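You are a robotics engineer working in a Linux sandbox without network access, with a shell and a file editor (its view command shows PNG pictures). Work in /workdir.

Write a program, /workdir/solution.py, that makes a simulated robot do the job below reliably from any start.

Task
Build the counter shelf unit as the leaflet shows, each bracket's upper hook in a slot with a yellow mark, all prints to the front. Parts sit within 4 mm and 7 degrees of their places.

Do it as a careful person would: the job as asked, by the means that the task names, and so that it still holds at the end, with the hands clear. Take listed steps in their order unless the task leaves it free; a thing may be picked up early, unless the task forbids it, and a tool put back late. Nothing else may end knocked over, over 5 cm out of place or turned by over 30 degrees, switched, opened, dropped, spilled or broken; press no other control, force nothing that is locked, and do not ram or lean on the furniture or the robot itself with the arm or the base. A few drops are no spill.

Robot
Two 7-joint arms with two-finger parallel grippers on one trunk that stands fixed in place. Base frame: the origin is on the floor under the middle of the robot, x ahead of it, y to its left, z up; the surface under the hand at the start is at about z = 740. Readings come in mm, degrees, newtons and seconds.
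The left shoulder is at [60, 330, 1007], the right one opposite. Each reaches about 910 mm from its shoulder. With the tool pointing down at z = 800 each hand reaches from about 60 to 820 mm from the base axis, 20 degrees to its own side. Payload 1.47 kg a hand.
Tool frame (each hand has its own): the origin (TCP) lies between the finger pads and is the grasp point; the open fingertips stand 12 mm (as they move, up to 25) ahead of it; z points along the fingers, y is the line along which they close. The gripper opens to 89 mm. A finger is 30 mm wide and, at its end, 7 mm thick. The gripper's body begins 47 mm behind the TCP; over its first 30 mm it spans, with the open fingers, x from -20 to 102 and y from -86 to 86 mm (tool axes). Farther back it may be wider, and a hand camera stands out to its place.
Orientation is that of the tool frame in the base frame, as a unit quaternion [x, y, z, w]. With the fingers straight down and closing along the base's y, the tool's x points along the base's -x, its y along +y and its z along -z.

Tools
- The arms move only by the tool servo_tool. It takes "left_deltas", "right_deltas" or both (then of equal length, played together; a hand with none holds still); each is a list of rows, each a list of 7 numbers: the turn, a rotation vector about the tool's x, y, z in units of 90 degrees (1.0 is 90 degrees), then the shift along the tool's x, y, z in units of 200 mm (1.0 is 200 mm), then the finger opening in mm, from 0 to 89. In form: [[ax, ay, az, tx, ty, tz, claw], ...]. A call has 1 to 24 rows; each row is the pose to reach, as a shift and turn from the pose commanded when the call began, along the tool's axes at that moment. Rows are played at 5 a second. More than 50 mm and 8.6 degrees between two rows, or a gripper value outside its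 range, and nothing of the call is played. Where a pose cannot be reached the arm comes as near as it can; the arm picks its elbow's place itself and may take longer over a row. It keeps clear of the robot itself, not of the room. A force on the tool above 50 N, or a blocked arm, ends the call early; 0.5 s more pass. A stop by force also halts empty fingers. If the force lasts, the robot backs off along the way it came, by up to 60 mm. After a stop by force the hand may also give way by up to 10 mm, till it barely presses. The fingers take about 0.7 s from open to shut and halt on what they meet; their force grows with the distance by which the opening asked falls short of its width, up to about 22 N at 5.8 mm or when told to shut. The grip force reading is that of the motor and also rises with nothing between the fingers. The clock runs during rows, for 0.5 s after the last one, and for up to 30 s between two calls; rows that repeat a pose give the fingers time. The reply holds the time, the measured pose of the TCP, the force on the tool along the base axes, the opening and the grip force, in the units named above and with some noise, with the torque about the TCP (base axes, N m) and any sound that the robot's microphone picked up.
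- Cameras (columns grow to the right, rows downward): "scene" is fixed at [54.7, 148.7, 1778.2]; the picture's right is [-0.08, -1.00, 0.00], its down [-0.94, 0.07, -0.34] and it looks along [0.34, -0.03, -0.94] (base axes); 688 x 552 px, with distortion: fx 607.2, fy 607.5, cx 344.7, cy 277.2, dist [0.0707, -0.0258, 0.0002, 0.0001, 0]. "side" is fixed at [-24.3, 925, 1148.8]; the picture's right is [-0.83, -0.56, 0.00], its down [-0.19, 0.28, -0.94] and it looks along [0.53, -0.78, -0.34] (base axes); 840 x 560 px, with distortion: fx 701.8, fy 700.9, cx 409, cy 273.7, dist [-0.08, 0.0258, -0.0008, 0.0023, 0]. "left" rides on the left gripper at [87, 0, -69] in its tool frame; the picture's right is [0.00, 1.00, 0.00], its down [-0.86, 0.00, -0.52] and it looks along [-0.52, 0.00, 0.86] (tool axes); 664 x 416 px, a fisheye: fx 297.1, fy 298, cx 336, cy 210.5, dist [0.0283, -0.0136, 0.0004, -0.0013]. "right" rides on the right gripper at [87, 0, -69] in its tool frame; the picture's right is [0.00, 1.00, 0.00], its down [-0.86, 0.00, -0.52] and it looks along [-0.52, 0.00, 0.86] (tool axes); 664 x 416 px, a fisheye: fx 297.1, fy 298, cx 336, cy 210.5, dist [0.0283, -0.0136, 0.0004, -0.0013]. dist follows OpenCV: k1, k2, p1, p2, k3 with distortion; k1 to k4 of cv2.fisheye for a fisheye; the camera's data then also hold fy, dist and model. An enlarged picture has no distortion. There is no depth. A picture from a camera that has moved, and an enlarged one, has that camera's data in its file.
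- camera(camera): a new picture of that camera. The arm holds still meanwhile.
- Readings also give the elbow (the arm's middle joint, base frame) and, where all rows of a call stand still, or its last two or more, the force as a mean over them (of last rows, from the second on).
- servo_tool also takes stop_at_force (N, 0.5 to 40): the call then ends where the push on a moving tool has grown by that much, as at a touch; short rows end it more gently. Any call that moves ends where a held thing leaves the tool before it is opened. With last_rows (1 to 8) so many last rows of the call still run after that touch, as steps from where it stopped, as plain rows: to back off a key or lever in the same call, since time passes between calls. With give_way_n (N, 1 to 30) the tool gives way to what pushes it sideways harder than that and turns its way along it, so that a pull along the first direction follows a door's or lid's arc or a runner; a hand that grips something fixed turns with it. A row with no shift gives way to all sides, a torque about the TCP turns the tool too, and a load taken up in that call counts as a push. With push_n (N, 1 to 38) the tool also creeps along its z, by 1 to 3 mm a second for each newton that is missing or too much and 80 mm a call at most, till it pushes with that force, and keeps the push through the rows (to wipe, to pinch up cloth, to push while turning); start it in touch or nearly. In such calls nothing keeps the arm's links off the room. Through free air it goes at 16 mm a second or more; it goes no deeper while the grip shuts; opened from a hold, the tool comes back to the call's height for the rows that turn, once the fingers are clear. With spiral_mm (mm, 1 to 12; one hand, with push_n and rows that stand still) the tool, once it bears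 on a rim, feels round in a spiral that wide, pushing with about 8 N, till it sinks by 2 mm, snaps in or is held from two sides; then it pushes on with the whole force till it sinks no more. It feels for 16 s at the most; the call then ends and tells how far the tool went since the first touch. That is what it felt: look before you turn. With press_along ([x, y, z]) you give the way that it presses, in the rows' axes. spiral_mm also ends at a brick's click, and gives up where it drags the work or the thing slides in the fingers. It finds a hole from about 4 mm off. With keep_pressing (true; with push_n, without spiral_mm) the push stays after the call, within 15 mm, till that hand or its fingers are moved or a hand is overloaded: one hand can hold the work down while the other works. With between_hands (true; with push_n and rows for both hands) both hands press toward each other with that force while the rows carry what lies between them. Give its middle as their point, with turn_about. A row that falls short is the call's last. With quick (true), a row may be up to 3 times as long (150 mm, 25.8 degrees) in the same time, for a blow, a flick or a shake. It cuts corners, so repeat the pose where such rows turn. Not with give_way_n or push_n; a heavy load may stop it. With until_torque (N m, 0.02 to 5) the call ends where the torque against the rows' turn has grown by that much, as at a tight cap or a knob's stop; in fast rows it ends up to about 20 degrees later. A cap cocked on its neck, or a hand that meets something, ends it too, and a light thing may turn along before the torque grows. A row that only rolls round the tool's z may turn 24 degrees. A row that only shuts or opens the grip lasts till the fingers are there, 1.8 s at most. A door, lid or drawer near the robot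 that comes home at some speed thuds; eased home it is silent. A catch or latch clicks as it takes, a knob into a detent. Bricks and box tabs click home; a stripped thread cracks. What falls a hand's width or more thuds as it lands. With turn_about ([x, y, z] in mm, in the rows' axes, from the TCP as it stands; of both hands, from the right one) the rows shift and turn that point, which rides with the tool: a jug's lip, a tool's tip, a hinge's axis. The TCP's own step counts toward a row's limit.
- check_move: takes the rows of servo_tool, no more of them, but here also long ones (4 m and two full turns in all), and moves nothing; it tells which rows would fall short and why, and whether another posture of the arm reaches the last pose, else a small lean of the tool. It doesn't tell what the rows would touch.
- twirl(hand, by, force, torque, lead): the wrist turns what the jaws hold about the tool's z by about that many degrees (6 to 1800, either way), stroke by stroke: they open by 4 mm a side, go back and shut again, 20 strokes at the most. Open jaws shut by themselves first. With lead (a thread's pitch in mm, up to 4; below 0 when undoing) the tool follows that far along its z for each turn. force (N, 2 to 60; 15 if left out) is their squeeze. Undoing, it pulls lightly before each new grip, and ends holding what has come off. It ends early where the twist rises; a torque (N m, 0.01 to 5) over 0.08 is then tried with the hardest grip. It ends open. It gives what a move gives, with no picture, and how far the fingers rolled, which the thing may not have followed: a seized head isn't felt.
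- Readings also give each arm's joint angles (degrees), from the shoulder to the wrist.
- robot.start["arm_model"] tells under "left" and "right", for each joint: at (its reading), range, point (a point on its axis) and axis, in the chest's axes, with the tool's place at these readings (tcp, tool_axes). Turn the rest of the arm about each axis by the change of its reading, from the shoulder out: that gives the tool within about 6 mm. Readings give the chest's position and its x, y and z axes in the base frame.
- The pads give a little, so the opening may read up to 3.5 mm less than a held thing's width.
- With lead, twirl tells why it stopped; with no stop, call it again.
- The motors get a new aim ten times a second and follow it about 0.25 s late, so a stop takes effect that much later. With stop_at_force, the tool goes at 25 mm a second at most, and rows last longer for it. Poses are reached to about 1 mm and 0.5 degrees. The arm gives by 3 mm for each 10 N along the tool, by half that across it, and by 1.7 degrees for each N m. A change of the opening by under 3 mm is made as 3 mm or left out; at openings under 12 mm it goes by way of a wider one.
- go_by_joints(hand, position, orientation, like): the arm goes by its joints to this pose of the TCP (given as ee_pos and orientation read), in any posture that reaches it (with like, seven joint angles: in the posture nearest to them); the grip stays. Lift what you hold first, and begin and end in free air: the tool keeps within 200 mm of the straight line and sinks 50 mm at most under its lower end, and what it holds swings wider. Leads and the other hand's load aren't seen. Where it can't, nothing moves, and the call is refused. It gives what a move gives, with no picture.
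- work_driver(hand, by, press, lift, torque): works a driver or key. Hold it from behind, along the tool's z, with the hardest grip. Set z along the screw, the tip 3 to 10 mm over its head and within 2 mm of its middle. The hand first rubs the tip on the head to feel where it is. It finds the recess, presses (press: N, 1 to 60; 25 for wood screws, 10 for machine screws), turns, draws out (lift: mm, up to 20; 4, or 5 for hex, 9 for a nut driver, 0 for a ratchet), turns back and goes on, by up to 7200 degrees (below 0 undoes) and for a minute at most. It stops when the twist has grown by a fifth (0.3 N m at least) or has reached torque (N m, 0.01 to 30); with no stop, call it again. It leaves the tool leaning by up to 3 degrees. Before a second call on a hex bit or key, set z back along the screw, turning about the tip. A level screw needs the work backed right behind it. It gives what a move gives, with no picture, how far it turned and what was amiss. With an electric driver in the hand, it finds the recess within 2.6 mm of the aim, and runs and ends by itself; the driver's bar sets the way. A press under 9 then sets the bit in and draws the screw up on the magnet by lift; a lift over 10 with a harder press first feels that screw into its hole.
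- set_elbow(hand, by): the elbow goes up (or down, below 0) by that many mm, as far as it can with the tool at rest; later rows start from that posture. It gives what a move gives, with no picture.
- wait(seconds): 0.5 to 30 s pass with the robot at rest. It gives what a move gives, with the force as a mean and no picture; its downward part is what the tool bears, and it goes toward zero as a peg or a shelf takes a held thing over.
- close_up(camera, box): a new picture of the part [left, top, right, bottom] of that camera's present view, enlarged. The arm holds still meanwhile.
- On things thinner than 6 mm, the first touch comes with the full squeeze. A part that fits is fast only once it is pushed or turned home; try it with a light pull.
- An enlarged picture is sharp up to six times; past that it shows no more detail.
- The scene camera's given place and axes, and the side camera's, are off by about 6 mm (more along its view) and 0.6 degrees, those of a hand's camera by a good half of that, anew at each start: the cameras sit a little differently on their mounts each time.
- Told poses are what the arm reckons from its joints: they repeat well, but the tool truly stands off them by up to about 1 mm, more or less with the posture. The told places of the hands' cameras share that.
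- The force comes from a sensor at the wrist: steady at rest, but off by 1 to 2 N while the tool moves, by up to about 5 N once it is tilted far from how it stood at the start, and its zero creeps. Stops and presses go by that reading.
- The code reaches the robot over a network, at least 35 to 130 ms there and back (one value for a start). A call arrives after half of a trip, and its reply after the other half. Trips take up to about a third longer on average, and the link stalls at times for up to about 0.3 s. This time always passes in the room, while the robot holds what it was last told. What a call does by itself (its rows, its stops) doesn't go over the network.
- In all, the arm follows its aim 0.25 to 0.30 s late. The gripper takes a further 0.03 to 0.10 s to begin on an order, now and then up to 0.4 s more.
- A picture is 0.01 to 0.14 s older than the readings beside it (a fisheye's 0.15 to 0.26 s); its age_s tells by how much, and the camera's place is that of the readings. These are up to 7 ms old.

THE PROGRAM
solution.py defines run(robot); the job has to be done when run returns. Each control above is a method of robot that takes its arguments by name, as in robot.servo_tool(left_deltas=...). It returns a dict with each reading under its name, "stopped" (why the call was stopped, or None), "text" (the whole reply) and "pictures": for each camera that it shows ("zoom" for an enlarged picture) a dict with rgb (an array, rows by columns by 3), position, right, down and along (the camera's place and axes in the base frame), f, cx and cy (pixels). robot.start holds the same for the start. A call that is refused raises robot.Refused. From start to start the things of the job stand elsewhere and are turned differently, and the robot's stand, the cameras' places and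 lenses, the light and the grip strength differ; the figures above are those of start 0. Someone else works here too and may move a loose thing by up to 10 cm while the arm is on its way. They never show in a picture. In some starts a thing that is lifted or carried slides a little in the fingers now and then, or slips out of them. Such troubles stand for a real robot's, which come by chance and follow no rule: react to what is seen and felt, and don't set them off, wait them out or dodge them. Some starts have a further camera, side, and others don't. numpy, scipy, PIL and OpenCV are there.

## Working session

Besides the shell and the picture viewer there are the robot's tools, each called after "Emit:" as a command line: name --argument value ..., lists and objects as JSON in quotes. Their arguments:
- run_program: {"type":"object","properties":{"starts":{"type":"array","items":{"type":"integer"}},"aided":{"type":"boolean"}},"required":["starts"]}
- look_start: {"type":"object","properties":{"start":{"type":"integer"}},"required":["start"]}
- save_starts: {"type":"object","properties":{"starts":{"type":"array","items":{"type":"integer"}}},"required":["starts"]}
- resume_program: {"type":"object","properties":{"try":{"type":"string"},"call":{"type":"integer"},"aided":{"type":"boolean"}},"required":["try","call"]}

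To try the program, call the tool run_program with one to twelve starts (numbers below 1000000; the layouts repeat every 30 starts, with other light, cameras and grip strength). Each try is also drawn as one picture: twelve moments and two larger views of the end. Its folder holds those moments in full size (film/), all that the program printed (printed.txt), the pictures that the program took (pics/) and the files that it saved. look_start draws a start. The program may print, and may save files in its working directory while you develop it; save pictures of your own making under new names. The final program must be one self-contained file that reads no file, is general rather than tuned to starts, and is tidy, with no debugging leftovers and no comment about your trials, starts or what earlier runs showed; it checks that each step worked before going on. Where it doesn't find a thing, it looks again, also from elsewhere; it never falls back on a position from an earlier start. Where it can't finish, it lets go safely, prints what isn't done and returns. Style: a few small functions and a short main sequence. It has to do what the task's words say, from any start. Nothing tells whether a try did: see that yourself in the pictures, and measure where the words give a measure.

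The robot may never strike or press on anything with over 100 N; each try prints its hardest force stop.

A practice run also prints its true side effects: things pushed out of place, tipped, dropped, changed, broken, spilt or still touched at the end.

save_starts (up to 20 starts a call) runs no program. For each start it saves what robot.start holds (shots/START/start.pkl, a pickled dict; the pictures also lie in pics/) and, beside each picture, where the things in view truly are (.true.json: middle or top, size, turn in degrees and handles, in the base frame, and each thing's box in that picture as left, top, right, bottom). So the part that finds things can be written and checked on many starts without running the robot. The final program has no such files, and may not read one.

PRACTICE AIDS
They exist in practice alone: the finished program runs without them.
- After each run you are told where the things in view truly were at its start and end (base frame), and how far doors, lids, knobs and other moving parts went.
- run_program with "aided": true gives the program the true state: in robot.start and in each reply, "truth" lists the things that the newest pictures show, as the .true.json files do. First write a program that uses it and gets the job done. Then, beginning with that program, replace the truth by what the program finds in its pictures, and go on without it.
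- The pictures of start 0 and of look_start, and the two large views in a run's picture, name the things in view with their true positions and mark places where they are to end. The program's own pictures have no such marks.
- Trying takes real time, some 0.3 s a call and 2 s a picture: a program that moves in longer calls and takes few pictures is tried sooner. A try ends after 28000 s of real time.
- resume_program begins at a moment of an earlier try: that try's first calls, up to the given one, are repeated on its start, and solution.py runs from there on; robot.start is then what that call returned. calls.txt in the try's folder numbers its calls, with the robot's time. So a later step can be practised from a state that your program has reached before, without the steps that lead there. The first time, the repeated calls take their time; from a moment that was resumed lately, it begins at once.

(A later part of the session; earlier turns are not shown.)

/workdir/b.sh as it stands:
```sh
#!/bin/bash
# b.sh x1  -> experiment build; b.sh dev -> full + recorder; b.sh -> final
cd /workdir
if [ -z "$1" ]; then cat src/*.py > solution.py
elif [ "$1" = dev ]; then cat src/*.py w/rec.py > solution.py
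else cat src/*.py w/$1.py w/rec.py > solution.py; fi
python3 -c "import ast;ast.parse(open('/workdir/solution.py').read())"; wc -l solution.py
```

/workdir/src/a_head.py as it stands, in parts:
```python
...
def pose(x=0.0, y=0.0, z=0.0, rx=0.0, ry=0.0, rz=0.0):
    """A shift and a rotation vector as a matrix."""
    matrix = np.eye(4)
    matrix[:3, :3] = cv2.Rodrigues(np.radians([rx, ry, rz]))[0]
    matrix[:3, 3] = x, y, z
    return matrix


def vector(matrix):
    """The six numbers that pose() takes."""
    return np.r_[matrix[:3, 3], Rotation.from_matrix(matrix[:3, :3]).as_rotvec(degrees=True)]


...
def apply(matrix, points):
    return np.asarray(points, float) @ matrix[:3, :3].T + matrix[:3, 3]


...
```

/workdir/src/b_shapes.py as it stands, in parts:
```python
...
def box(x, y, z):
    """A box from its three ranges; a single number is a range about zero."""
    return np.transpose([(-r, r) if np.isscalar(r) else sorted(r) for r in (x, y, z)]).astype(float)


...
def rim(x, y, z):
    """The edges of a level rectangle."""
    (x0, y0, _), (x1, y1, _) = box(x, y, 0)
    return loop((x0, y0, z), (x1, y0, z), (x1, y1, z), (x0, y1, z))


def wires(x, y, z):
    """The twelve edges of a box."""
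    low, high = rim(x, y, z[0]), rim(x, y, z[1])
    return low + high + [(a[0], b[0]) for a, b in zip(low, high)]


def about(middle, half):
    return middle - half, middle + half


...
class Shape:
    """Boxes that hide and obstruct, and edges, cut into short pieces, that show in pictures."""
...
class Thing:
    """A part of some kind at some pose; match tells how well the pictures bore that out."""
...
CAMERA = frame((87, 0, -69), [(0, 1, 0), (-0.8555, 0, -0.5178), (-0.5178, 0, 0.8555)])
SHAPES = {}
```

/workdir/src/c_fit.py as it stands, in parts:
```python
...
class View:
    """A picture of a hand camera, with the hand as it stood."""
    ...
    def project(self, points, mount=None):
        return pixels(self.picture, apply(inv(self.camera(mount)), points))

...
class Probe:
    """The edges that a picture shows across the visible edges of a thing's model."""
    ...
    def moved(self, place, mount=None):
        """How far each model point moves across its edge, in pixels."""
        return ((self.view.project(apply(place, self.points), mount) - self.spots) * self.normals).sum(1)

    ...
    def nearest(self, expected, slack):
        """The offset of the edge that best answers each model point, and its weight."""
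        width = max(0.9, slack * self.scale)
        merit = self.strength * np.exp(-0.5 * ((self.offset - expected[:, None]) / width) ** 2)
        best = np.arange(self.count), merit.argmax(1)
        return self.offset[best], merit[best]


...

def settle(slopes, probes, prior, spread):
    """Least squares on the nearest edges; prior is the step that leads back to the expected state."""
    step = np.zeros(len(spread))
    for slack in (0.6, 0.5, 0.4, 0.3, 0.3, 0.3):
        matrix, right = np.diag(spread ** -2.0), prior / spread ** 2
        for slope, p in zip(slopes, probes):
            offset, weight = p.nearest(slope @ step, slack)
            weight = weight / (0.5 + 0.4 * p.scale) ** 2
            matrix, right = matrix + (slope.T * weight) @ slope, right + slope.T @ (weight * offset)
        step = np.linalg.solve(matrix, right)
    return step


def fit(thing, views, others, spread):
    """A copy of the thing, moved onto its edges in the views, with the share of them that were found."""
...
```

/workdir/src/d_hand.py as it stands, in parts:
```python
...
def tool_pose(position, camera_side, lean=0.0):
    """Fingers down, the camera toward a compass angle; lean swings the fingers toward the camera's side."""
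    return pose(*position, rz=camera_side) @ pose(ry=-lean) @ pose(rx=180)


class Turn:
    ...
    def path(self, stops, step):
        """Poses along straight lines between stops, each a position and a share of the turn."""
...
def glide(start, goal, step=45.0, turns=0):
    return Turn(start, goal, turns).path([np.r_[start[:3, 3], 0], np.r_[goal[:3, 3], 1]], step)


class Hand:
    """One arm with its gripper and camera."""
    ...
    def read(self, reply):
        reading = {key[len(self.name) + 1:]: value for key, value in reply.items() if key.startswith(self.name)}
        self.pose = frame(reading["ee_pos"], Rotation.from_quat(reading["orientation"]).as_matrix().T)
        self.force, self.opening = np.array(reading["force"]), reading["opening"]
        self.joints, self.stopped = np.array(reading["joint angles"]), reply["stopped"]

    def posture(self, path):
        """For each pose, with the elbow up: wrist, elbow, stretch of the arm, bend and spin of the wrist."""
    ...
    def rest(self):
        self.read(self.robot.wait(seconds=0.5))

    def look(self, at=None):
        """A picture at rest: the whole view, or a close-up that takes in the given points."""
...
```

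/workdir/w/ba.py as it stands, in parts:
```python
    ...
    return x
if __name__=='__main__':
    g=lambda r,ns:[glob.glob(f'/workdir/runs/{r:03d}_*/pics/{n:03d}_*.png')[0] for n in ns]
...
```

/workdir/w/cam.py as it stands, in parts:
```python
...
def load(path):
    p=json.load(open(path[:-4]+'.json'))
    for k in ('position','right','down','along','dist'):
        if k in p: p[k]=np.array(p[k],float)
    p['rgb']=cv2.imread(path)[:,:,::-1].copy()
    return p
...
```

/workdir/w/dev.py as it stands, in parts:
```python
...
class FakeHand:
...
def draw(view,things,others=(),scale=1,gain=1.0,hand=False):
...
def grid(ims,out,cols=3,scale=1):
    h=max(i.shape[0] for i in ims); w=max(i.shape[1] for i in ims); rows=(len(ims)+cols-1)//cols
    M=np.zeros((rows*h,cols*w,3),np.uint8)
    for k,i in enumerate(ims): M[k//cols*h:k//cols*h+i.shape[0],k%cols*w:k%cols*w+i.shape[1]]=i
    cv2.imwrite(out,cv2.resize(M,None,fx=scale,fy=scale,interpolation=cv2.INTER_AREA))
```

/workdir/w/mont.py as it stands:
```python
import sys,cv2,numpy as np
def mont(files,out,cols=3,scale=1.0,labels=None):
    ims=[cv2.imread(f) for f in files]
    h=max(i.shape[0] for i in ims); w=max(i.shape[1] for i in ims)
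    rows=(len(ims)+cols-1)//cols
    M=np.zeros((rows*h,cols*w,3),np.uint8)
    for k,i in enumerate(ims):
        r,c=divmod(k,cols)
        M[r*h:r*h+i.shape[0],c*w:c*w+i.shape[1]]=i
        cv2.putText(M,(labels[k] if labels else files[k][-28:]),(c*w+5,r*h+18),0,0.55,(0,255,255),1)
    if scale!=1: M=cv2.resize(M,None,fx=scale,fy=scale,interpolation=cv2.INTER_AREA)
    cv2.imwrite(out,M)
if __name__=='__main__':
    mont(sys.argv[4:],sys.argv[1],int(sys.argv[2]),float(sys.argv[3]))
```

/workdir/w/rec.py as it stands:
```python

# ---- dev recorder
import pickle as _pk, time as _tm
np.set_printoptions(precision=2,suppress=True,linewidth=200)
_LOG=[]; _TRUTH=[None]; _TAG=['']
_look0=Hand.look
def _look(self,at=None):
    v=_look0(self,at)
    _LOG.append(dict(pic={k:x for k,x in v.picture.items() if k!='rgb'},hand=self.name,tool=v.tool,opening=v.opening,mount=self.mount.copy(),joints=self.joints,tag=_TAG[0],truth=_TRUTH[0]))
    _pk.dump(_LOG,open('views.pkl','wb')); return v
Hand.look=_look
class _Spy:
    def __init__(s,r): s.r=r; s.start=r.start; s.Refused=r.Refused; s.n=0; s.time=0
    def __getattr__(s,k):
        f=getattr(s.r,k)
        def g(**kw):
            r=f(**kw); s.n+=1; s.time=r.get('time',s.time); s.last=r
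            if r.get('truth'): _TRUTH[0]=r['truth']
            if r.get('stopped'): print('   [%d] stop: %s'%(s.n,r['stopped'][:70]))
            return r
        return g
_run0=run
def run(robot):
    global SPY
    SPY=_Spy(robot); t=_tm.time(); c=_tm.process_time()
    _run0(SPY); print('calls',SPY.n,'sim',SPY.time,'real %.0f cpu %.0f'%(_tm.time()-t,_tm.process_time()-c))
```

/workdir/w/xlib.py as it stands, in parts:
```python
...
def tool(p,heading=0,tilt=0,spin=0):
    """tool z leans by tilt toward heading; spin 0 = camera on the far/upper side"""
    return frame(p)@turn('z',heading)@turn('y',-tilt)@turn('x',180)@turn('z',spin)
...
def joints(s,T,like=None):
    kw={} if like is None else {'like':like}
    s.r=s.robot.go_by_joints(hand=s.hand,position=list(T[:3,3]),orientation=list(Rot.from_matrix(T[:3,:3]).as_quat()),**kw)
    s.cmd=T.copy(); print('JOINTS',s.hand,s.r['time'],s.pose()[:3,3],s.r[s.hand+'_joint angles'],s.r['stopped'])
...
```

```bash
cd /workdir && cat > w/x3.py <<'E'
def run(robot):
    L=Hand(robot,'left'); cmd=[L.pose.copy()]; cmd[0][:3,:3]=np.diag([-1,1,-1.])
    def go(path,**kw):
        for i in range(0,len(path),24):
            rows=[[*(s[3:]/90),*(s[:3]/200),89] for s in [vector(inv(cmd[0])@p) for p in path[i:i+24]]]
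            L.read(robot.servo_tool(left_deltas=rows,**kw)); cmd[0]=path[i:i+24][-1]
    def err(tag):
        a=vector(inv(cmd[0])@L.pose); L.rest(); b=vector(inv(cmd[0])@L.pose); print(tag,a,b,L.joints)
    def to(g,k=0): go(glide(cmd[0],g,45,k))
    err('start')
    to(pose(0,0,80)@cmd[0]); err('up')
    g=tool_pose((470,250,1060),180,10); to(g); err('g')
    for d in ((.3,0,0),(.3,0,0),(.3,0,0),(-.3,0,0),(-.3,0,0),(0,.3,0),(0,.3,0),(0,-.3,0),(0,-.3,0),(0,0,-1),(0,0,-1),(0,0,1),(0,0,0,.2),(0,0,0,.2),(0,0,0,-.2),(0,0,0,0,.2),(0,0,0,0,-.2),(0,0,0,0,0,.2),(0,0,0,0,0,-.2),(0,0,20),(0,0,-20),(20,0,0),(-20,0,0)):
        to(cmd[0]@pose(*d)); err(str(d))
    for k in range(3):
        v=L.look(); print('cam',vector(inv(CAMERA)@inv(cmd[0])@v.told),vector(inv(cmd[0])@L.pose))
    for k in range(8):
        to(cmd[0]@pose(rz=10)) if k<0 else to(pose(rz=10 if L.joints[6]>0 else -10)@pose(0,0,0)@cmd[0]) if 0 else None
        g=cmd[0].copy(); g[:3,:3]=pose(rz=10)[:3,:3]@g[:3,:3]; to(g); print('spin',L.posture(g)[4],vector(inv(cmd[0])@L.pose),L.joints,SPY.last['left_elbow'])
    print(SPY.last['text'][-300:])
    g=tool_pose((470,250,1060),120,10); to(g,0); err('back'); print(SPY.last['left_elbow'],L.posture(g)[1])
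    r=robot.set_elbow(hand='left',by=150); L.read(r); print(r['text'][-200:],r['time']); err('elbow'); print(SPY.last['left_elbow'])
    r=robot.set_elbow(hand='left',by=50); L.read(r); err('elbow'); print(SPY.last['left_elbow'])
    to(tool_pose((800,250,1100),120,10)); err('far'); to(tool_pose((500,250,1100),120,10)); err('near')
E
./b.sh x3
```

```text
544 solution.py
```

Emit:
run_program --starts '[2]'

```text
start 2: the program ran to its end; ended at 78 s after 75 calls; force stops 0; side effects: none; picture: runs/014_start2/film.png
truly, at the start (base frame, mm): shelf base middle [488.0, 205.0, 761.0], turned -92.0 degrees; slotted upright middle [622.0, 0.0, 856.0], turned 4.0 degrees; back panel middle [408.0, -47.0, 794.0], turned -88.0 degrees; slotted upright middle [602.0, 139.0, 856.0], turned -124.0 degrees; back panel middle [463.0, -45.0, 794.0], turned -88.0 degrees; shelf bracket middle [312.0, 299.0, 765.0], turned -94.0 degrees; shelf divider middle [327.0, 330.0, 764.0], turned -4.0 degrees; shelf bracket middle [307.0, 238.0, 765.0], turned -94.0 degrees; shelf divider middle [323.0, 268.0, 764.0], turned -4.0 degrees; metal shelf middle [296.0, 486.0, 757.0], turned -96.0 degrees; price fence middle [313.0, -50.0, 761.0], turned -88.0 degrees; shelf bracket middle [303.0, 176.0, 765.0], turned -94.0 degrees; shelf divider middle [318.0, 206.0, 764.0], turned -4.0 degrees; shelf bracket middle [299.0, 114.0, 765.0], turned -94.0 degrees; shelf divider middle [314.0, 144.0, 764.0], turned -4.0 degrees; metal shelf middle [427.0, 489.0, 757.0], turned -92.0 degrees
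truly, at the end (base frame, mm): shelf base middle [488.0, 205.0, 761.0], turned -92.0 degrees; slotted upright middle [622.0, 0.0, 856.0], turned 4.0 degrees; back panel middle [408.0, -47.0, 794.0], turned -88.0 degrees; slotted upright middle [602.0, 139.0, 856.0], turned -124.0 degrees; back panel middle [463.0, -45.0, 794.0], turned -88.0 degrees; shelf bracket middle [312.0, 299.0, 765.0], turned -94.0 degrees; shelf divider middle [327.0, 330.0, 764.0], turned -4.0 degrees; shelf bracket middle [307.0, 238.0, 765.0], turned -94.0 degrees; shelf divider middle [323.0, 268.0, 764.0], turned -4.0 degrees; metal shelf middle [296.0, 486.0, 757.0], turned -96.0 degrees; price fence middle [313.0, -50.0, 761.0], turned -88.0 degrees; shelf bracket middle [303.0, 176.0, 765.0], turned -94.0 degrees; shelf divider middle [318.0, 206.0, 764.0], turned -4.0 degrees; shelf bracket middle [299.0, 114.0, 765.0], turned -94.0 degrees; shelf divider middle [314.0, 144.0, 764.0], turned -4.0 degrees; metal shelf middle [427.0, 489.0, 757.0], turned -92.0 degrees
  0.    0.1  -0.08 -0.02 -0.1 ]
cam [-0.24  0.51 -0.45  0.04  0.14 -0.06] [ 0.37  0.1   0.1  -0.08 -0.02 -0.1 ]
cam [-0.24  0.51 -0.45  0.04  0.14 -0.06] [ 0.37  0.1   0.1  -0.08 -0.02 -0.1 ]
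spin [-161.18] [ 0.33 -0.05 -0.21 -0.28 -0.1   0.21] [-90.8 -42.8  70.9 101.5  37.8 103.8 166.9] [112.0, 144.0, 1234.0]
spin [-152.15] [-0.48  0.14 -0.15 -0.3  -0.23  0.1 ] [-95.7 -51.3  67.5 101.1  45.4 109.6 170.8] [129.9, 120.1, 1206.2]
spin [-143.08] [ 0.09 -0.18 -0.05 -0.41  0.04  0.1 ] [-100.5  -59.5   63.4  100.9   52.4  116.4  175.3] [150.0, 102.1, 1175.8]
spin [-133.94] [ 0.42  0.23  0.11 -0.04 -0.05  0.09] [-112.8  -77.4   51.9  100.1   66.6  133.6  175.2] [206.1, 88.8, 1101.9]
spin [-124.71] [ 0.12  0.21  0.36 -0.64 -0.23  2.24] [-130.8  -94.1   34.2   99.1   82.4  155.5  175.4] [275.1, 125.9, 1029.1]
spin [-115.36] [ 0.16  0.33  0.17 -2.37  0.04 12.08] [-130.8  -94.    34.3   99.1   82.4  155.5  175.5] [275.0, 126.0, 1030.1]
spin [-105.85] [ 0.1   0.36  0.16 -4.11  0.05 21.93] [-130.8  -94.    34.3   99.1   82.4  155.5  175.5] [275.0, 126.0, 1030.1]
spin [-96.16] [ 0.04  0.37  0.14 -5.84  0.06 31.78] [-130.8  -94.    34.3   99.1   82.4  155.5  175.5] [275.0, 126.0, 1030.1]
_opening: 89.0
right_finger_force: 0.0
right_joint angles: [29.7, 0.4, 3.9, 111.0, 0.0, 68.6, -146.5]
right_elbow: [104.9, -300.0, 1300.1]
left joints allow a turn about the tool's z of: [360.0, 0.0]
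chest position: [-0.0, -0.0, 1007.1]
chest axes: [[1.0, 0.0, 0.0], [0.0, 1.0, 0.0], [0.0, 0.0, 1.0]]
back [-0.09 -0.5   0.19 -5.51  0.01 32.04] [ 0.08 -0.4   0.22 -5.49  0.02 31.8 ] [-114.7  -95.9   38.4  104.7   70.7  134.    39.2]
[212.7, 74.9, 1018.0] [[  80.03  324.57 1304.38]]
right_joint angles: [29.7, 0.4, 3.9, 111.0, 0.0, 68.6, -146.5]
right_elbow: [106.0, -300.1, 1300.2]
chest position: [-0.0, -0.0, 1007.1]
chest axes: [[1.0, 0.0, 0.0], [0.0, 1.0, 0.0], [0.0, 0.0, 1.0]] 67.3
elbow [-0.22  0.26  0.37 -5.39 -0.04 31.81] [-0.3   0.21  0.35 -5.49  0.02 31.8 ] [-85.5 -61.3  61.7 109.1  43.7  98.7  59.3]
[87.1, 82.0, 1170.1]
elbow [ 0.02 -0.76  0.41 -5.39 -0.05 31.89] [ 0.28 -0.52  0.15 -5.49  0.02 31.8 ] [-75.6 -46.3  64.7 111.   31.5  89.   69.6]
[57.0, 128.0, 1224.8]
far [ -27.98 -185.87    9.28   -5.71   -0.13   31.86] [ -28.06 -185.92    9.27   -5.75    0.03   31.85] [-146.6  -55.8  115.2   21.1   43.9  114.7   95.8]
near [ 85.46 -64.36  28.57  -5.49   0.01  31.88] [ 85.65 -64.66  29.12  -5.51   0.01  32.04] [-61.2 -48.3  47.6 120.8  24.4  91.2  65.4]
calls 75 sim 78.1 real 42 cpu 0
```

```bash
cd /workdir && head -30 runs/014_start2/printed.txt | cut -c1-190
```

```text
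start [0. 0. 0. 0. 0. 0.] [-0.2 -0.2  0.   0.   0.   0. ] [-70.1 -20.   45.1 123.8  14.8  71.2 148.4]
up [ 0.2   0.1   0.2   0.   -0.11 -0.11] [0.1 0.  0.2 0.  0.  0. ] [-69.9 -19.9  42.1 111.2  13.3  84.  149.1]
g [-0.23  0.7  -0.45 -0.09  0.1  -0.24] [ 0.06  0.1   0.21  0.12 -0.02 -0.1 ] [-77.  -20.9  74.2 103.4  19.2  92.9 173.7]
(0.3, 0, 0) [-0.4   0.3  -0.02  0.12 -0.02 -0.1 ] [-0.32  0.1   0.1   0.12 -0.02 -0.1 ] [-78.1 -22.3  74.4 103.3  20.4  93.4 172.6]
(0.3, 0, 0) [-0.62  0.1   0.1   0.12 -0.02 -0.1 ] [-0.62  0.1   0.1   0.12 -0.02 -0.1 ] [-79.  -23.4  74.5 103.2  21.3  93.8 171.8]
(0.3, 0, 0) [-0.05 -0.    0.35  0.01 -0.02 -0.11] [-0.05 -0.1   0.35  0.12 -0.02 -0.1 ] [-80.4 -25.9  74.4 103.2  23.3  94.7 170. ]
(-0.3, 0, 0) [ 0.07 -0.1   0.22  0.12 -0.02 -0.1 ] [ 0.07 -0.    0.22  0.12 -0.02 -0.1 ] [-81.3 -27.1  74.4 103.   24.3  95.2 169.1]
(-0.3, 0, 0) [ 0.47 -0.    0.24  0.12 -0.02 -0.1 ] [ 0.37 -0.    0.22  0.12 -0.02 -0.1 ] [-82.8 -29.4  74.2 102.8  26.1  96.2 167.3]
(0, 0.3, 0) [ 0.19 -0.1   0.09  0.12 -0.02 -0.1 ] [ 0.27 -0.    0.2   0.12 -0.02 -0.1 ] [-83.6 -30.6  74.1 102.7  27.1  96.7 166.4]
(0, 0.3, 0) [ 0.49 -0.1   0.14  0.12 -0.02 -0.1 ] [ 0.29 -0.2   0.1   0.12 -0.02 -0.1 ] [-84.9 -32.8  73.8 102.5  28.8  97.8 164.8]
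(0, -0.3, 0) [ 0.11  0.1  -0.03  0.12 -0.02 -0.1 ] [ 0.27 -0.    0.2   0.12 -0.02 -0.1 ] [-85.8 -34.4  73.5 102.3  30.1  98.5 163.7]
(0, -0.3, 0) [ 0.27  0.3   0.2   0.12 -0.02 -0.1 ] [ 0.27  0.3   0.2   0.12 -0.02 -0.1 ] [-85.8 -34.4  73.5 102.3  30.1  98.5 163.7]
(0, 0, -1) [ 0.46  0.4   0.12  0.12 -0.02 -0.1 ] [ 0.45  0.3   0.22  0.12 -0.02 -0.1 ] [-85.8 -34.3  73.5 102.2  30.   98.7 163.7]
(0, 0, -1) [-0.46 -0.4   0.04  0.12 -0.02 -0.1 ] [-0.38 -0.3   0.16  0.12 -0.02 -0.1 ] [-86.1 -34.2  73.7 101.8  30.   98.8 163.8]
(0, 0, 1) [ 0.41  0.5   0.41  0.12 -0.02 -0.1 ] [ 0.33  0.4   0.3   0.12 -0.02 -0.1 ] [-85.8 -34.3  73.5 102.2  30.   98.7 163.7]
(0, 0, 0, 0.2) [ 0.33  0.4   0.3  -0.08 -0.02 -0.1 ] [ 0.33  0.4   0.3  -0.08 -0.02 -0.1 ] [-85.8 -34.3  73.5 102.2  30.   98.7 163.7]
(0, 0, 0, 0.2) [ 0.33  0.4   0.3  -0.28 -0.02 -0.1 ] [ 0.33  0.4   0.3  -0.28 -0.02 -0.1 ] [-85.8 -34.3  73.5 102.2  30.   98.7 163.7]
(0, 0, 0, -0.2) [ 0.33  0.4   0.3  -0.08 -0.02 -0.1 ] [ 0.33  0.4   0.3  -0.08 -0.02 -0.1 ] [-85.8 -34.3  73.5 102.2  30.   98.7 163.7]
(0, 0, 0, 0, 0.2) [ 0.33  0.4   0.3  -0.08 -0.22 -0.1 ] [ 0.33  0.4   0.3  -0.08 -0.22 -0.1 ] [-85.8 -34.3  73.5 102.2  30.   98.7 163.7]
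(0, 0, 0, 0, -0.2) [ 0.33  0.4   0.3  -0.08 -0.02 -0.1 ] [ 0.33  0.4   0.3  -0.08 -0.02 -0.1 ] [-85.8 -34.3  73.5 102.2  30.   98.7 163.7]
(0, 0, 0, 0, 0, 0.2) [ 0.33  0.4   0.3  -0.08 -0.02 -0.3 ] [ 0.33  0.4   0.3  -0.08 -0.02 -0.3 ] [-85.8 -34.3  73.5 102.2  30.   98.7 163.7]
(0, 0, 0, 0, 0, -0.2) [ 0.33  0.4   0.3  -0.08 -0.02 -0.1 ] [ 0.33  0.4   0.3  -0.08 -0.02 -0.1 ] [-85.8 -34.3  73.5 102.2  30.   98.7 163.7]
(0, 0, 20) [ 0.49  0.17  0.13 -0.08 -0.02 -0.1 ] [ 0.41 -0.03  0.01 -0.08 -0.02 -0.1 ] [-84.2 -35.5  73.1 106.   31.   96.  163. ]
(0, 0, -20) [ 0.31  0.    0.4  -0.08 -0.02 -0.1 ] [ 0.4   0.2   0.51 -0.08 -0.02 -0.1 ] [-85.7 -34.3  73.5 102.3  30.   98.6 163.8]
(20, 0, 0) [ 0.21  0.7  -0.16 -0.08 -0.13 -0.1 ] [-0.23  0.2   0.07 -0.08 -0.02 -0.1 ] [-80.3 -35.9  68.  105.4  30.   99.5 162.9]
(-20, 0, 0) [ 0.19  0.2  -0.03 -0.08  0.1  -0.1 ] [ 0.37  0.1   0.1  -0.08 -0.02 -0.1 ] [-86.6 -35.8  73.2 102.   31.1  99.4 162.7]
cam [-0.24  0.51 -0.45  0.04  0.14 -0.06] [ 0.37  0.    0.1  -0.08 -0.02 -0.1 ]
cam [-0.24  0.51 -0.45  0.04  0.14 -0.06] [ 0.37  0.1   0.1  -0.08 -0.02 -0.1 ]
cam [-0.24  0.51 -0.45  0.04  0.14 -0.06] [ 0.37  0.1   0.1  -0.08 -0.02 -0.1 ]
spin [-161.18] [ 0.33 -0.05 -0.21 -0.28 -0.1   0.21] [-90.8 -42.8  70.9 101.5  37.8 103.8 166.9] [112.0, 144.0, 1234.0]
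```

```bash
cd /workdir && cat >> w/dev.py <<'E'
def runviews(run,start=None,use='cam'):
    d=glob.glob(f'/workdir/runs/{run:03d}_start{"*" if start is None else start}')[0]
    L=pickle.load(open(d+'/views.pkl','rb')); files=[f for f in sorted(glob.glob(d+'/pics/*.png'),key=lambda f:int(f.split('/')[-1].split('_')[0])) if not f.split('/')[-1].startswith('000_')]
    H={'left':FakeHand(),'right':FakeHand()}; out=[]
    for l,f in zip(L,files):
        p=dict(l['pic']); p['rgb']=cv2.imread(f)[:,:,::-1].copy(); H[l['hand']].name=l['hand']
        v=View(p,H[l['hand']],l['tool'],l['opening']); v.log=l; v.tag=l['tag']; v.file=f
        if use=='tcp': v.told=v.tool@CAMERA
        out.append(v)
    return out,H
E
python3 w/mont.py w/m1.png 3 0.8 $(ls runs/013_start2/pics/*zoom.png | head -6)
```

```text
(no output)
```

View /workdir/w/m1.png

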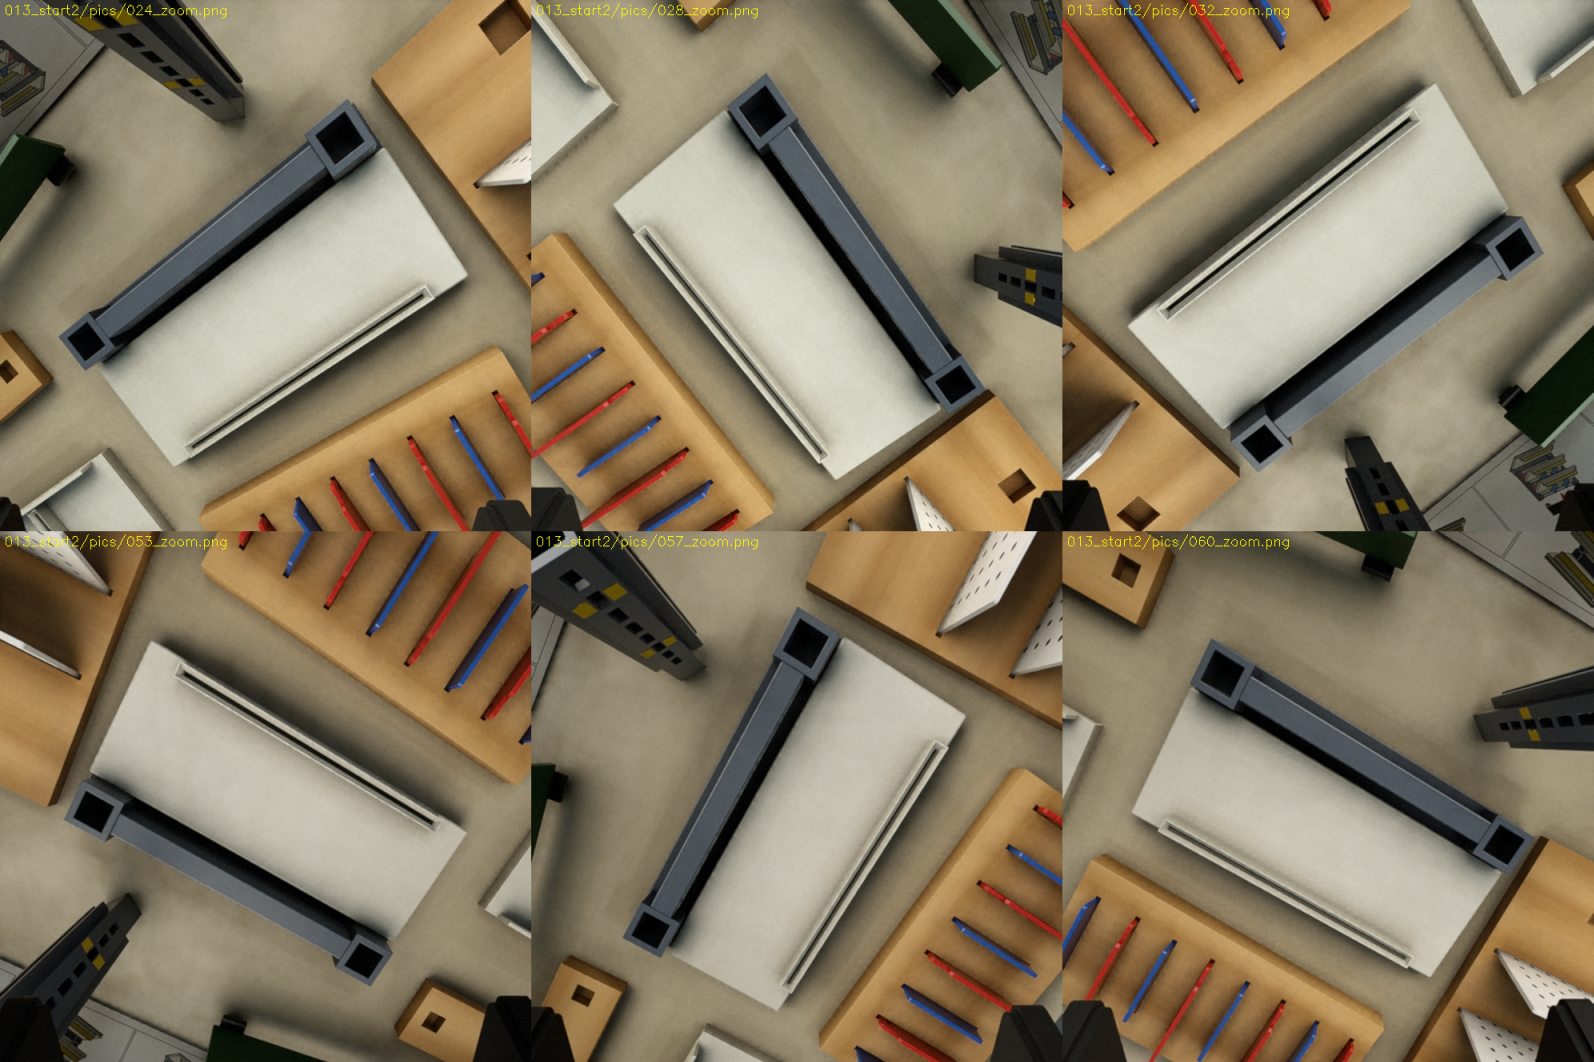

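```bash
cd /workdir && cat >> src/c_fit.py <<'E'

def calibrate(thing, views, others, spread):
    """Fit a thing together with the seats of the cameras that saw it."""
    hands = list(dict.fromkeys(view.hand for view in views))
    spread = np.concatenate([np.maximum(spread, 1e-3)] + [MOUNT_SPREAD] * len(hands))
    copies = [fit(thing, [view], others, (5, 5, 3, 0.5, 0.5, 2)) for view in views]
    views, copies = zip(*[pair for pair in zip(views, copies) if pair[1].match > 0.6 * max(c.match for c in copies)])
    start = thing.pose
    for rough in (True, False, False):
        probes = [Probe(view, thing, others, np.full(6, 0.5)) for view in views]
        slopes = [np.zeros((p.count, len(spread))) for p in probes]
        for p, slope in zip(probes, slopes):
            slope[:, :6] = p.slopes
            for k, step in enumerate(np.eye(6) * 0.1):
                slope[:, 6 + 6 * hands.index(p.view.hand) + k] = 10 * p.moved(thing.pose, p.view.hand.mount + step)
        prior = np.concatenate([vector(inv(thing.pose) @ start)] + [-hand.mount for hand in hands])
        if rough:
            rows, offsets = np.vstack(slopes), np.concatenate([p.moved(c.pose) for p, c in zip(probes, copies)])
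            step = np.linalg.solve(rows.T @ rows + np.diag(spread ** -2.0), rows.T @ offsets + prior / spread ** 2)
        else:
            step = settle(slopes, probes, prior, spread, 0.03)
        thing.pose = thing.pose @ pose(*step[:6])
        for hand, change in zip(hands, step[6:].reshape(-1, 6)):
            hand.mount = hand.mount + change


MOUNT_SPREAD = (2.0, 2.0, 2.5, 0.25, 0.25, 0.25)
E
sed -i 's/def settle(slopes, probes, prior, spread):/def settle(slopes, probes, prior, spread, trust=1.0):/; s/weight = weight \/ (0.5 + 0.4 \* p.scale) \*\* 2/weight = trust * weight \/ (0.5 + 0.4 * p.scale) ** 2/' src/c_fit.py
cat > w/dims.py <<'E'
import sys; sys.path.insert(0,'/workdir/w')
from dev import *
def rawshape(blocks,boxes,edges,counts=None):
    E=[*edges,*(e for b in blocks for e in wires(*b))]
    counts=counts or [max(1,round(norm(np.subtract(b,a))/3)) for a,b in E]
    s=Shape(blocks,boxes,edges); P=[]
    for (a,b),n in zip(E,counts):
        st=np.linspace(a,b,n+1); P+=zip(st[:-1],st[1:])
    s.edges=np.array(P); return s,counts
def refine(kind,build,dims,items,sig=1.5,fixed=(),viewspread=(.5,.5,.5,.1,.1,.1),rounds=5,slack0=1.0):
    """items: list of (view,pose,others); every view gets its own small pose correction"""
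    names=[k for k in dims if k not in fixed]; d0=dict(dims); dims=dict(dims); poses=[p.copy() for _,p,_ in items]
    for it in range(rounds):
        SHAPES[kind],counts=rawshape(*build(**dims)); base=SHAPES[kind].edges.mean(1)
        dP=[(rawshape(*build(**{**dims,k:dims[k]+.05}),counts)[0].edges.mean(1)-base)/.05 for k in names]
        n=len(names); N=n+6*len(items); S=[]; PR=[]
        for i,(v,_,oth) in enumerate(items):
            p=Probe(v,Thing(kind,poses[i]),oth,np.full(6,1.0)); 
            if p.count<6: continue
            idx=[int(np.argmin(np.abs(base-q).sum(1))) for q in p.points]
            s=np.zeros((p.count,N)); s[:,n+6*i:n+6*i+6]=p.slopes
            for k in range(n): s[:,k]=((v.project(apply(poses[i],p.points+.1*dP[k][idx]))-p.spots)*p.normals).sum(1)*10
            S.append(s); PR.append(p)
        spread=np.r_[[sig]*n,np.tile(viewspread,len(items))]
        prior=np.r_[[d0[k]-dims[k] for k in names],np.concatenate([vector(inv(a)@b[1]) for a,b in zip(poses,items)])]
        step=np.zeros(N)
        for slack in ([slack0,slack0*.7,.5,.4] if it<2 else [.4,.3,.3]):
            M,r=np.diag(spread**-2.),prior/spread**2
            for s,p in zip(S,PR):
                o,w=p.nearest(s@step,slack); w=.2*w/(0.5+.4*p.scale)**2; M=M+(s.T*w)@s; r=r+s.T@(w*o)
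            step=np.linalg.solve(M,r)
        for k,x in zip(names,step): dims[k]+=x
        poses=[p@pose(*step[n+6*i:n+6*i+6]) for i,p in enumerate(poses)]
    sd=np.sqrt(np.diag(inv(M)))
    print(' '.join('%s=%.2f(%.2f)'%(k,dims[k],s) for k,s in zip(names,sd)))
    print('match',np.array([p.nearest(s@step,.4)[1].mean() for s,p in zip(S,PR)]))
    SHAPES[kind]=Shape(*build(**dims)); return dims,poses
def base(W=125,yf=-65,yd=33,hd=14,sx=105,sy=49,so=14.5,si=10.4,sh=43,rw=8,rh=40,cy=-54,cl=100,cw=5,ch=31,sl=96.5,sw=2,sz=28):
    blocks=[(W,(yf,yd),(0,hd)),(sx-so,about(sy,rw),(0,rh)),(cl,about(cy,cw),(hd,ch))]+[(about(s*sx,so),about(sy,so),(0,sh)) for s in(-1,1)]
    edges=rim(about(sx,si),about(sy,si),sh)+rim(about(-sx,si),about(sy,si),sh)
    return blocks,[],edges
if __name__=='__main__':
    import inspect
    D={k:v.default for k,v in inspect.signature(base).parameters.items()}
    SHAPES['base']=Shape(*base(**D)); items=[]
    for st,b in((2,(488,205,-92)),(1,(545,182,180))):
        V,H=runviews(13,st); V=[v for v in V if v.tag=='calib']
        t=Thing('base',pose(b[0],b[1],740,rz=b[2])); calibrate(t,V,[],(5,5,.5,0,0,2)); print(vector(t.pose),H['left'].mount,H['right'].mount)
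        items+=[(v,fit(t,[v],[],(1,1,1,.2,.2,.3)).pose,[]) for v in V]
    d,P=refine('base',base,D,items,fixed=('W','yf','sh','sl','sw','sz'))
    grid([draw(v,[Thing('base',p)]) for (v,_,_),p in list(zip(items,P))[2:8]],'/workdir/w/m1.png',3,.8)
E
time python3 w/dims.py
```

```text
[486.53 205.   740.06  -0.     0.   -91.67] [-0.21 -0.39  0.85  0.09  0.    0.1 ] [ 0.29 -1.45  1.44  0.13  0.05 -0.08]
[ 545.89  183.03  740.21   -0.      0.   -179.74] [ 0.89 -0.62  2.56  0.12  0.1   0.  ] [ 0.37 -0.29  1.33  0.01  0.02  0.02]
yd=32.49(0.11) hd=14.30(0.25) sx=104.25(0.08) sy=48.94(0.10) so=14.67(0.05) si=9.86(0.08) rw=7.74(0.05) rh=42.20(0.37) cy=-54.92(0.11) cl=99.37(0.24) cw=5.53(0.05) ch=33.05(0.49)
match [0.59 0.58 0.48 0.53 0.65 0.6  0.5  0.57 0.6  0.49 0.49 0.65 0.66 0.43 0.53 0.48]
real	0m5.129s
user	0m7.370s
sys	0m0.225s
```

View /workdir/w/m1.png

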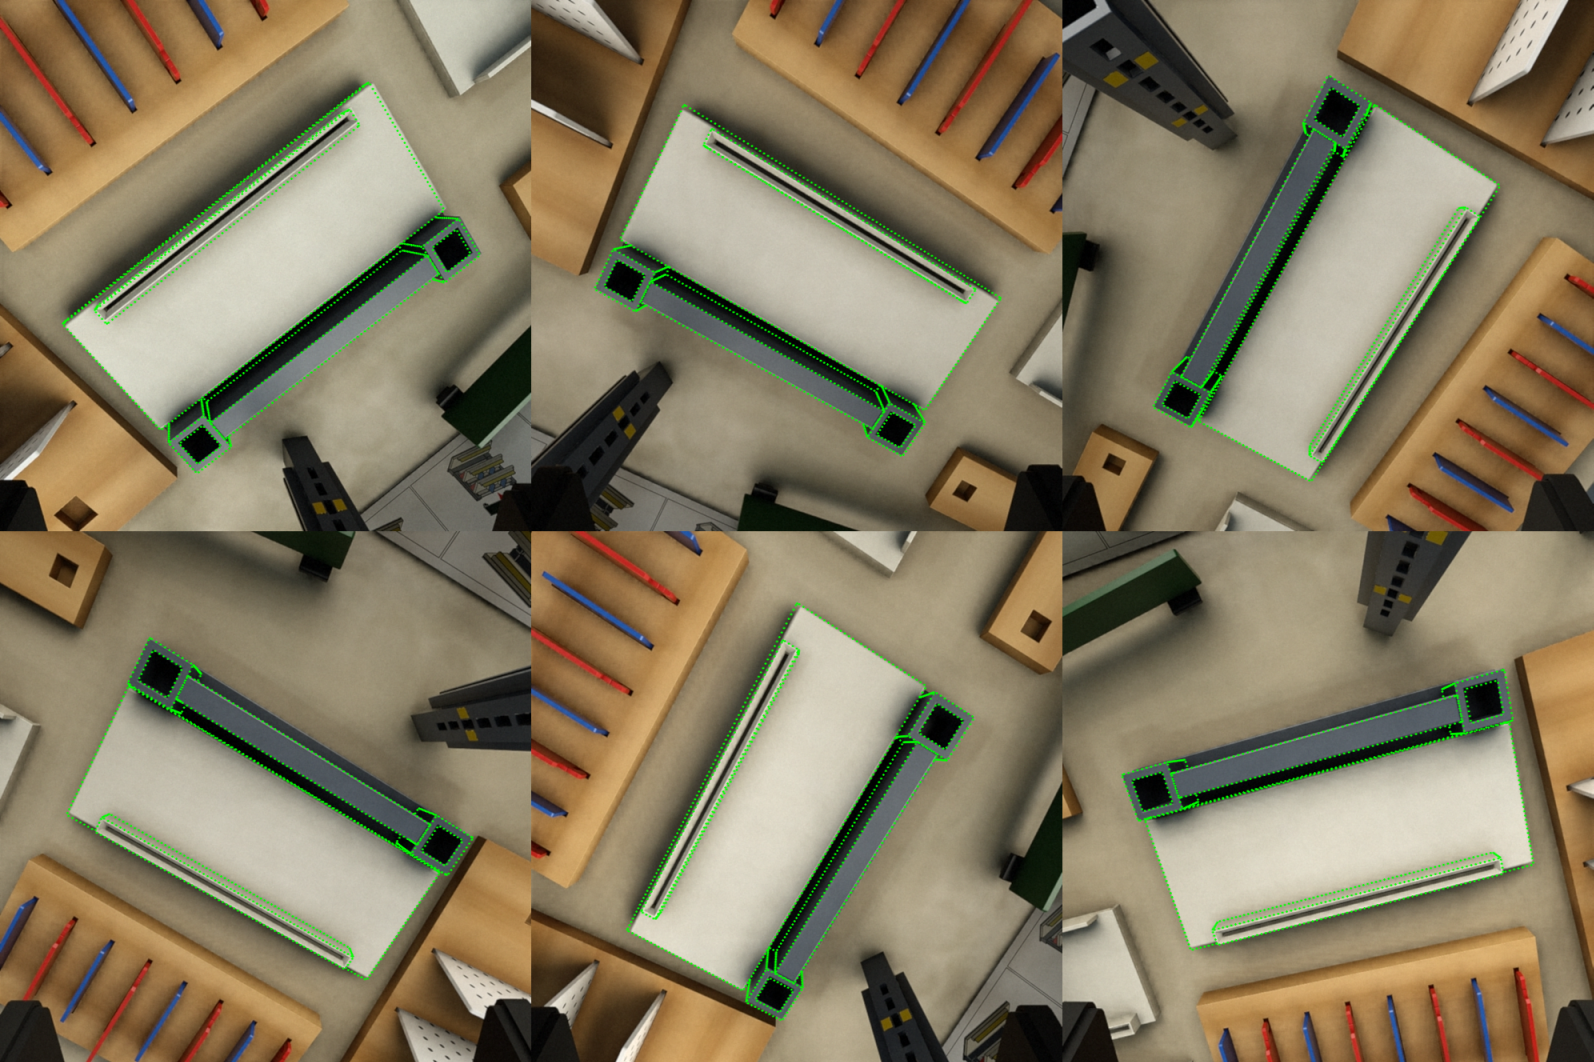

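```bash
cd /workdir && python3 - <<'E'
import cv2,numpy as np,sys
sys.path.insert(0,'w')
from dev import grid
def g(f,box=None,gain=1.6):
    im=cv2.imread(f)
    if box: im=im[box[1]:box[3],box[0]:box[2]]
    im=cv2.resize(im,(664,664),interpolation=cv2.INTER_CUBIC)
    return (255*(im/255.)**(1/gain)).astype(np.uint8)
grid([g('runs/006_start2/pics/007_zoom.png',(130,180,460,510)),g('runs/006_start2/pics/008_zoom.png',(200,230,500,530),1),g('runs/006_start2/pics/017_zoom.png',(40,20,300,280)),
g('runs/008_start2/pics/042_zoom.png',(360,270,664,574)),g('runs/013_start2/pics/032_zoom.png',(60,330,320,590)),g('runs/013_start2/pics/024_zoom.png',(340,110,620,390))],'w/m1.png',3,.8)
E
```

```text
(no output)
```

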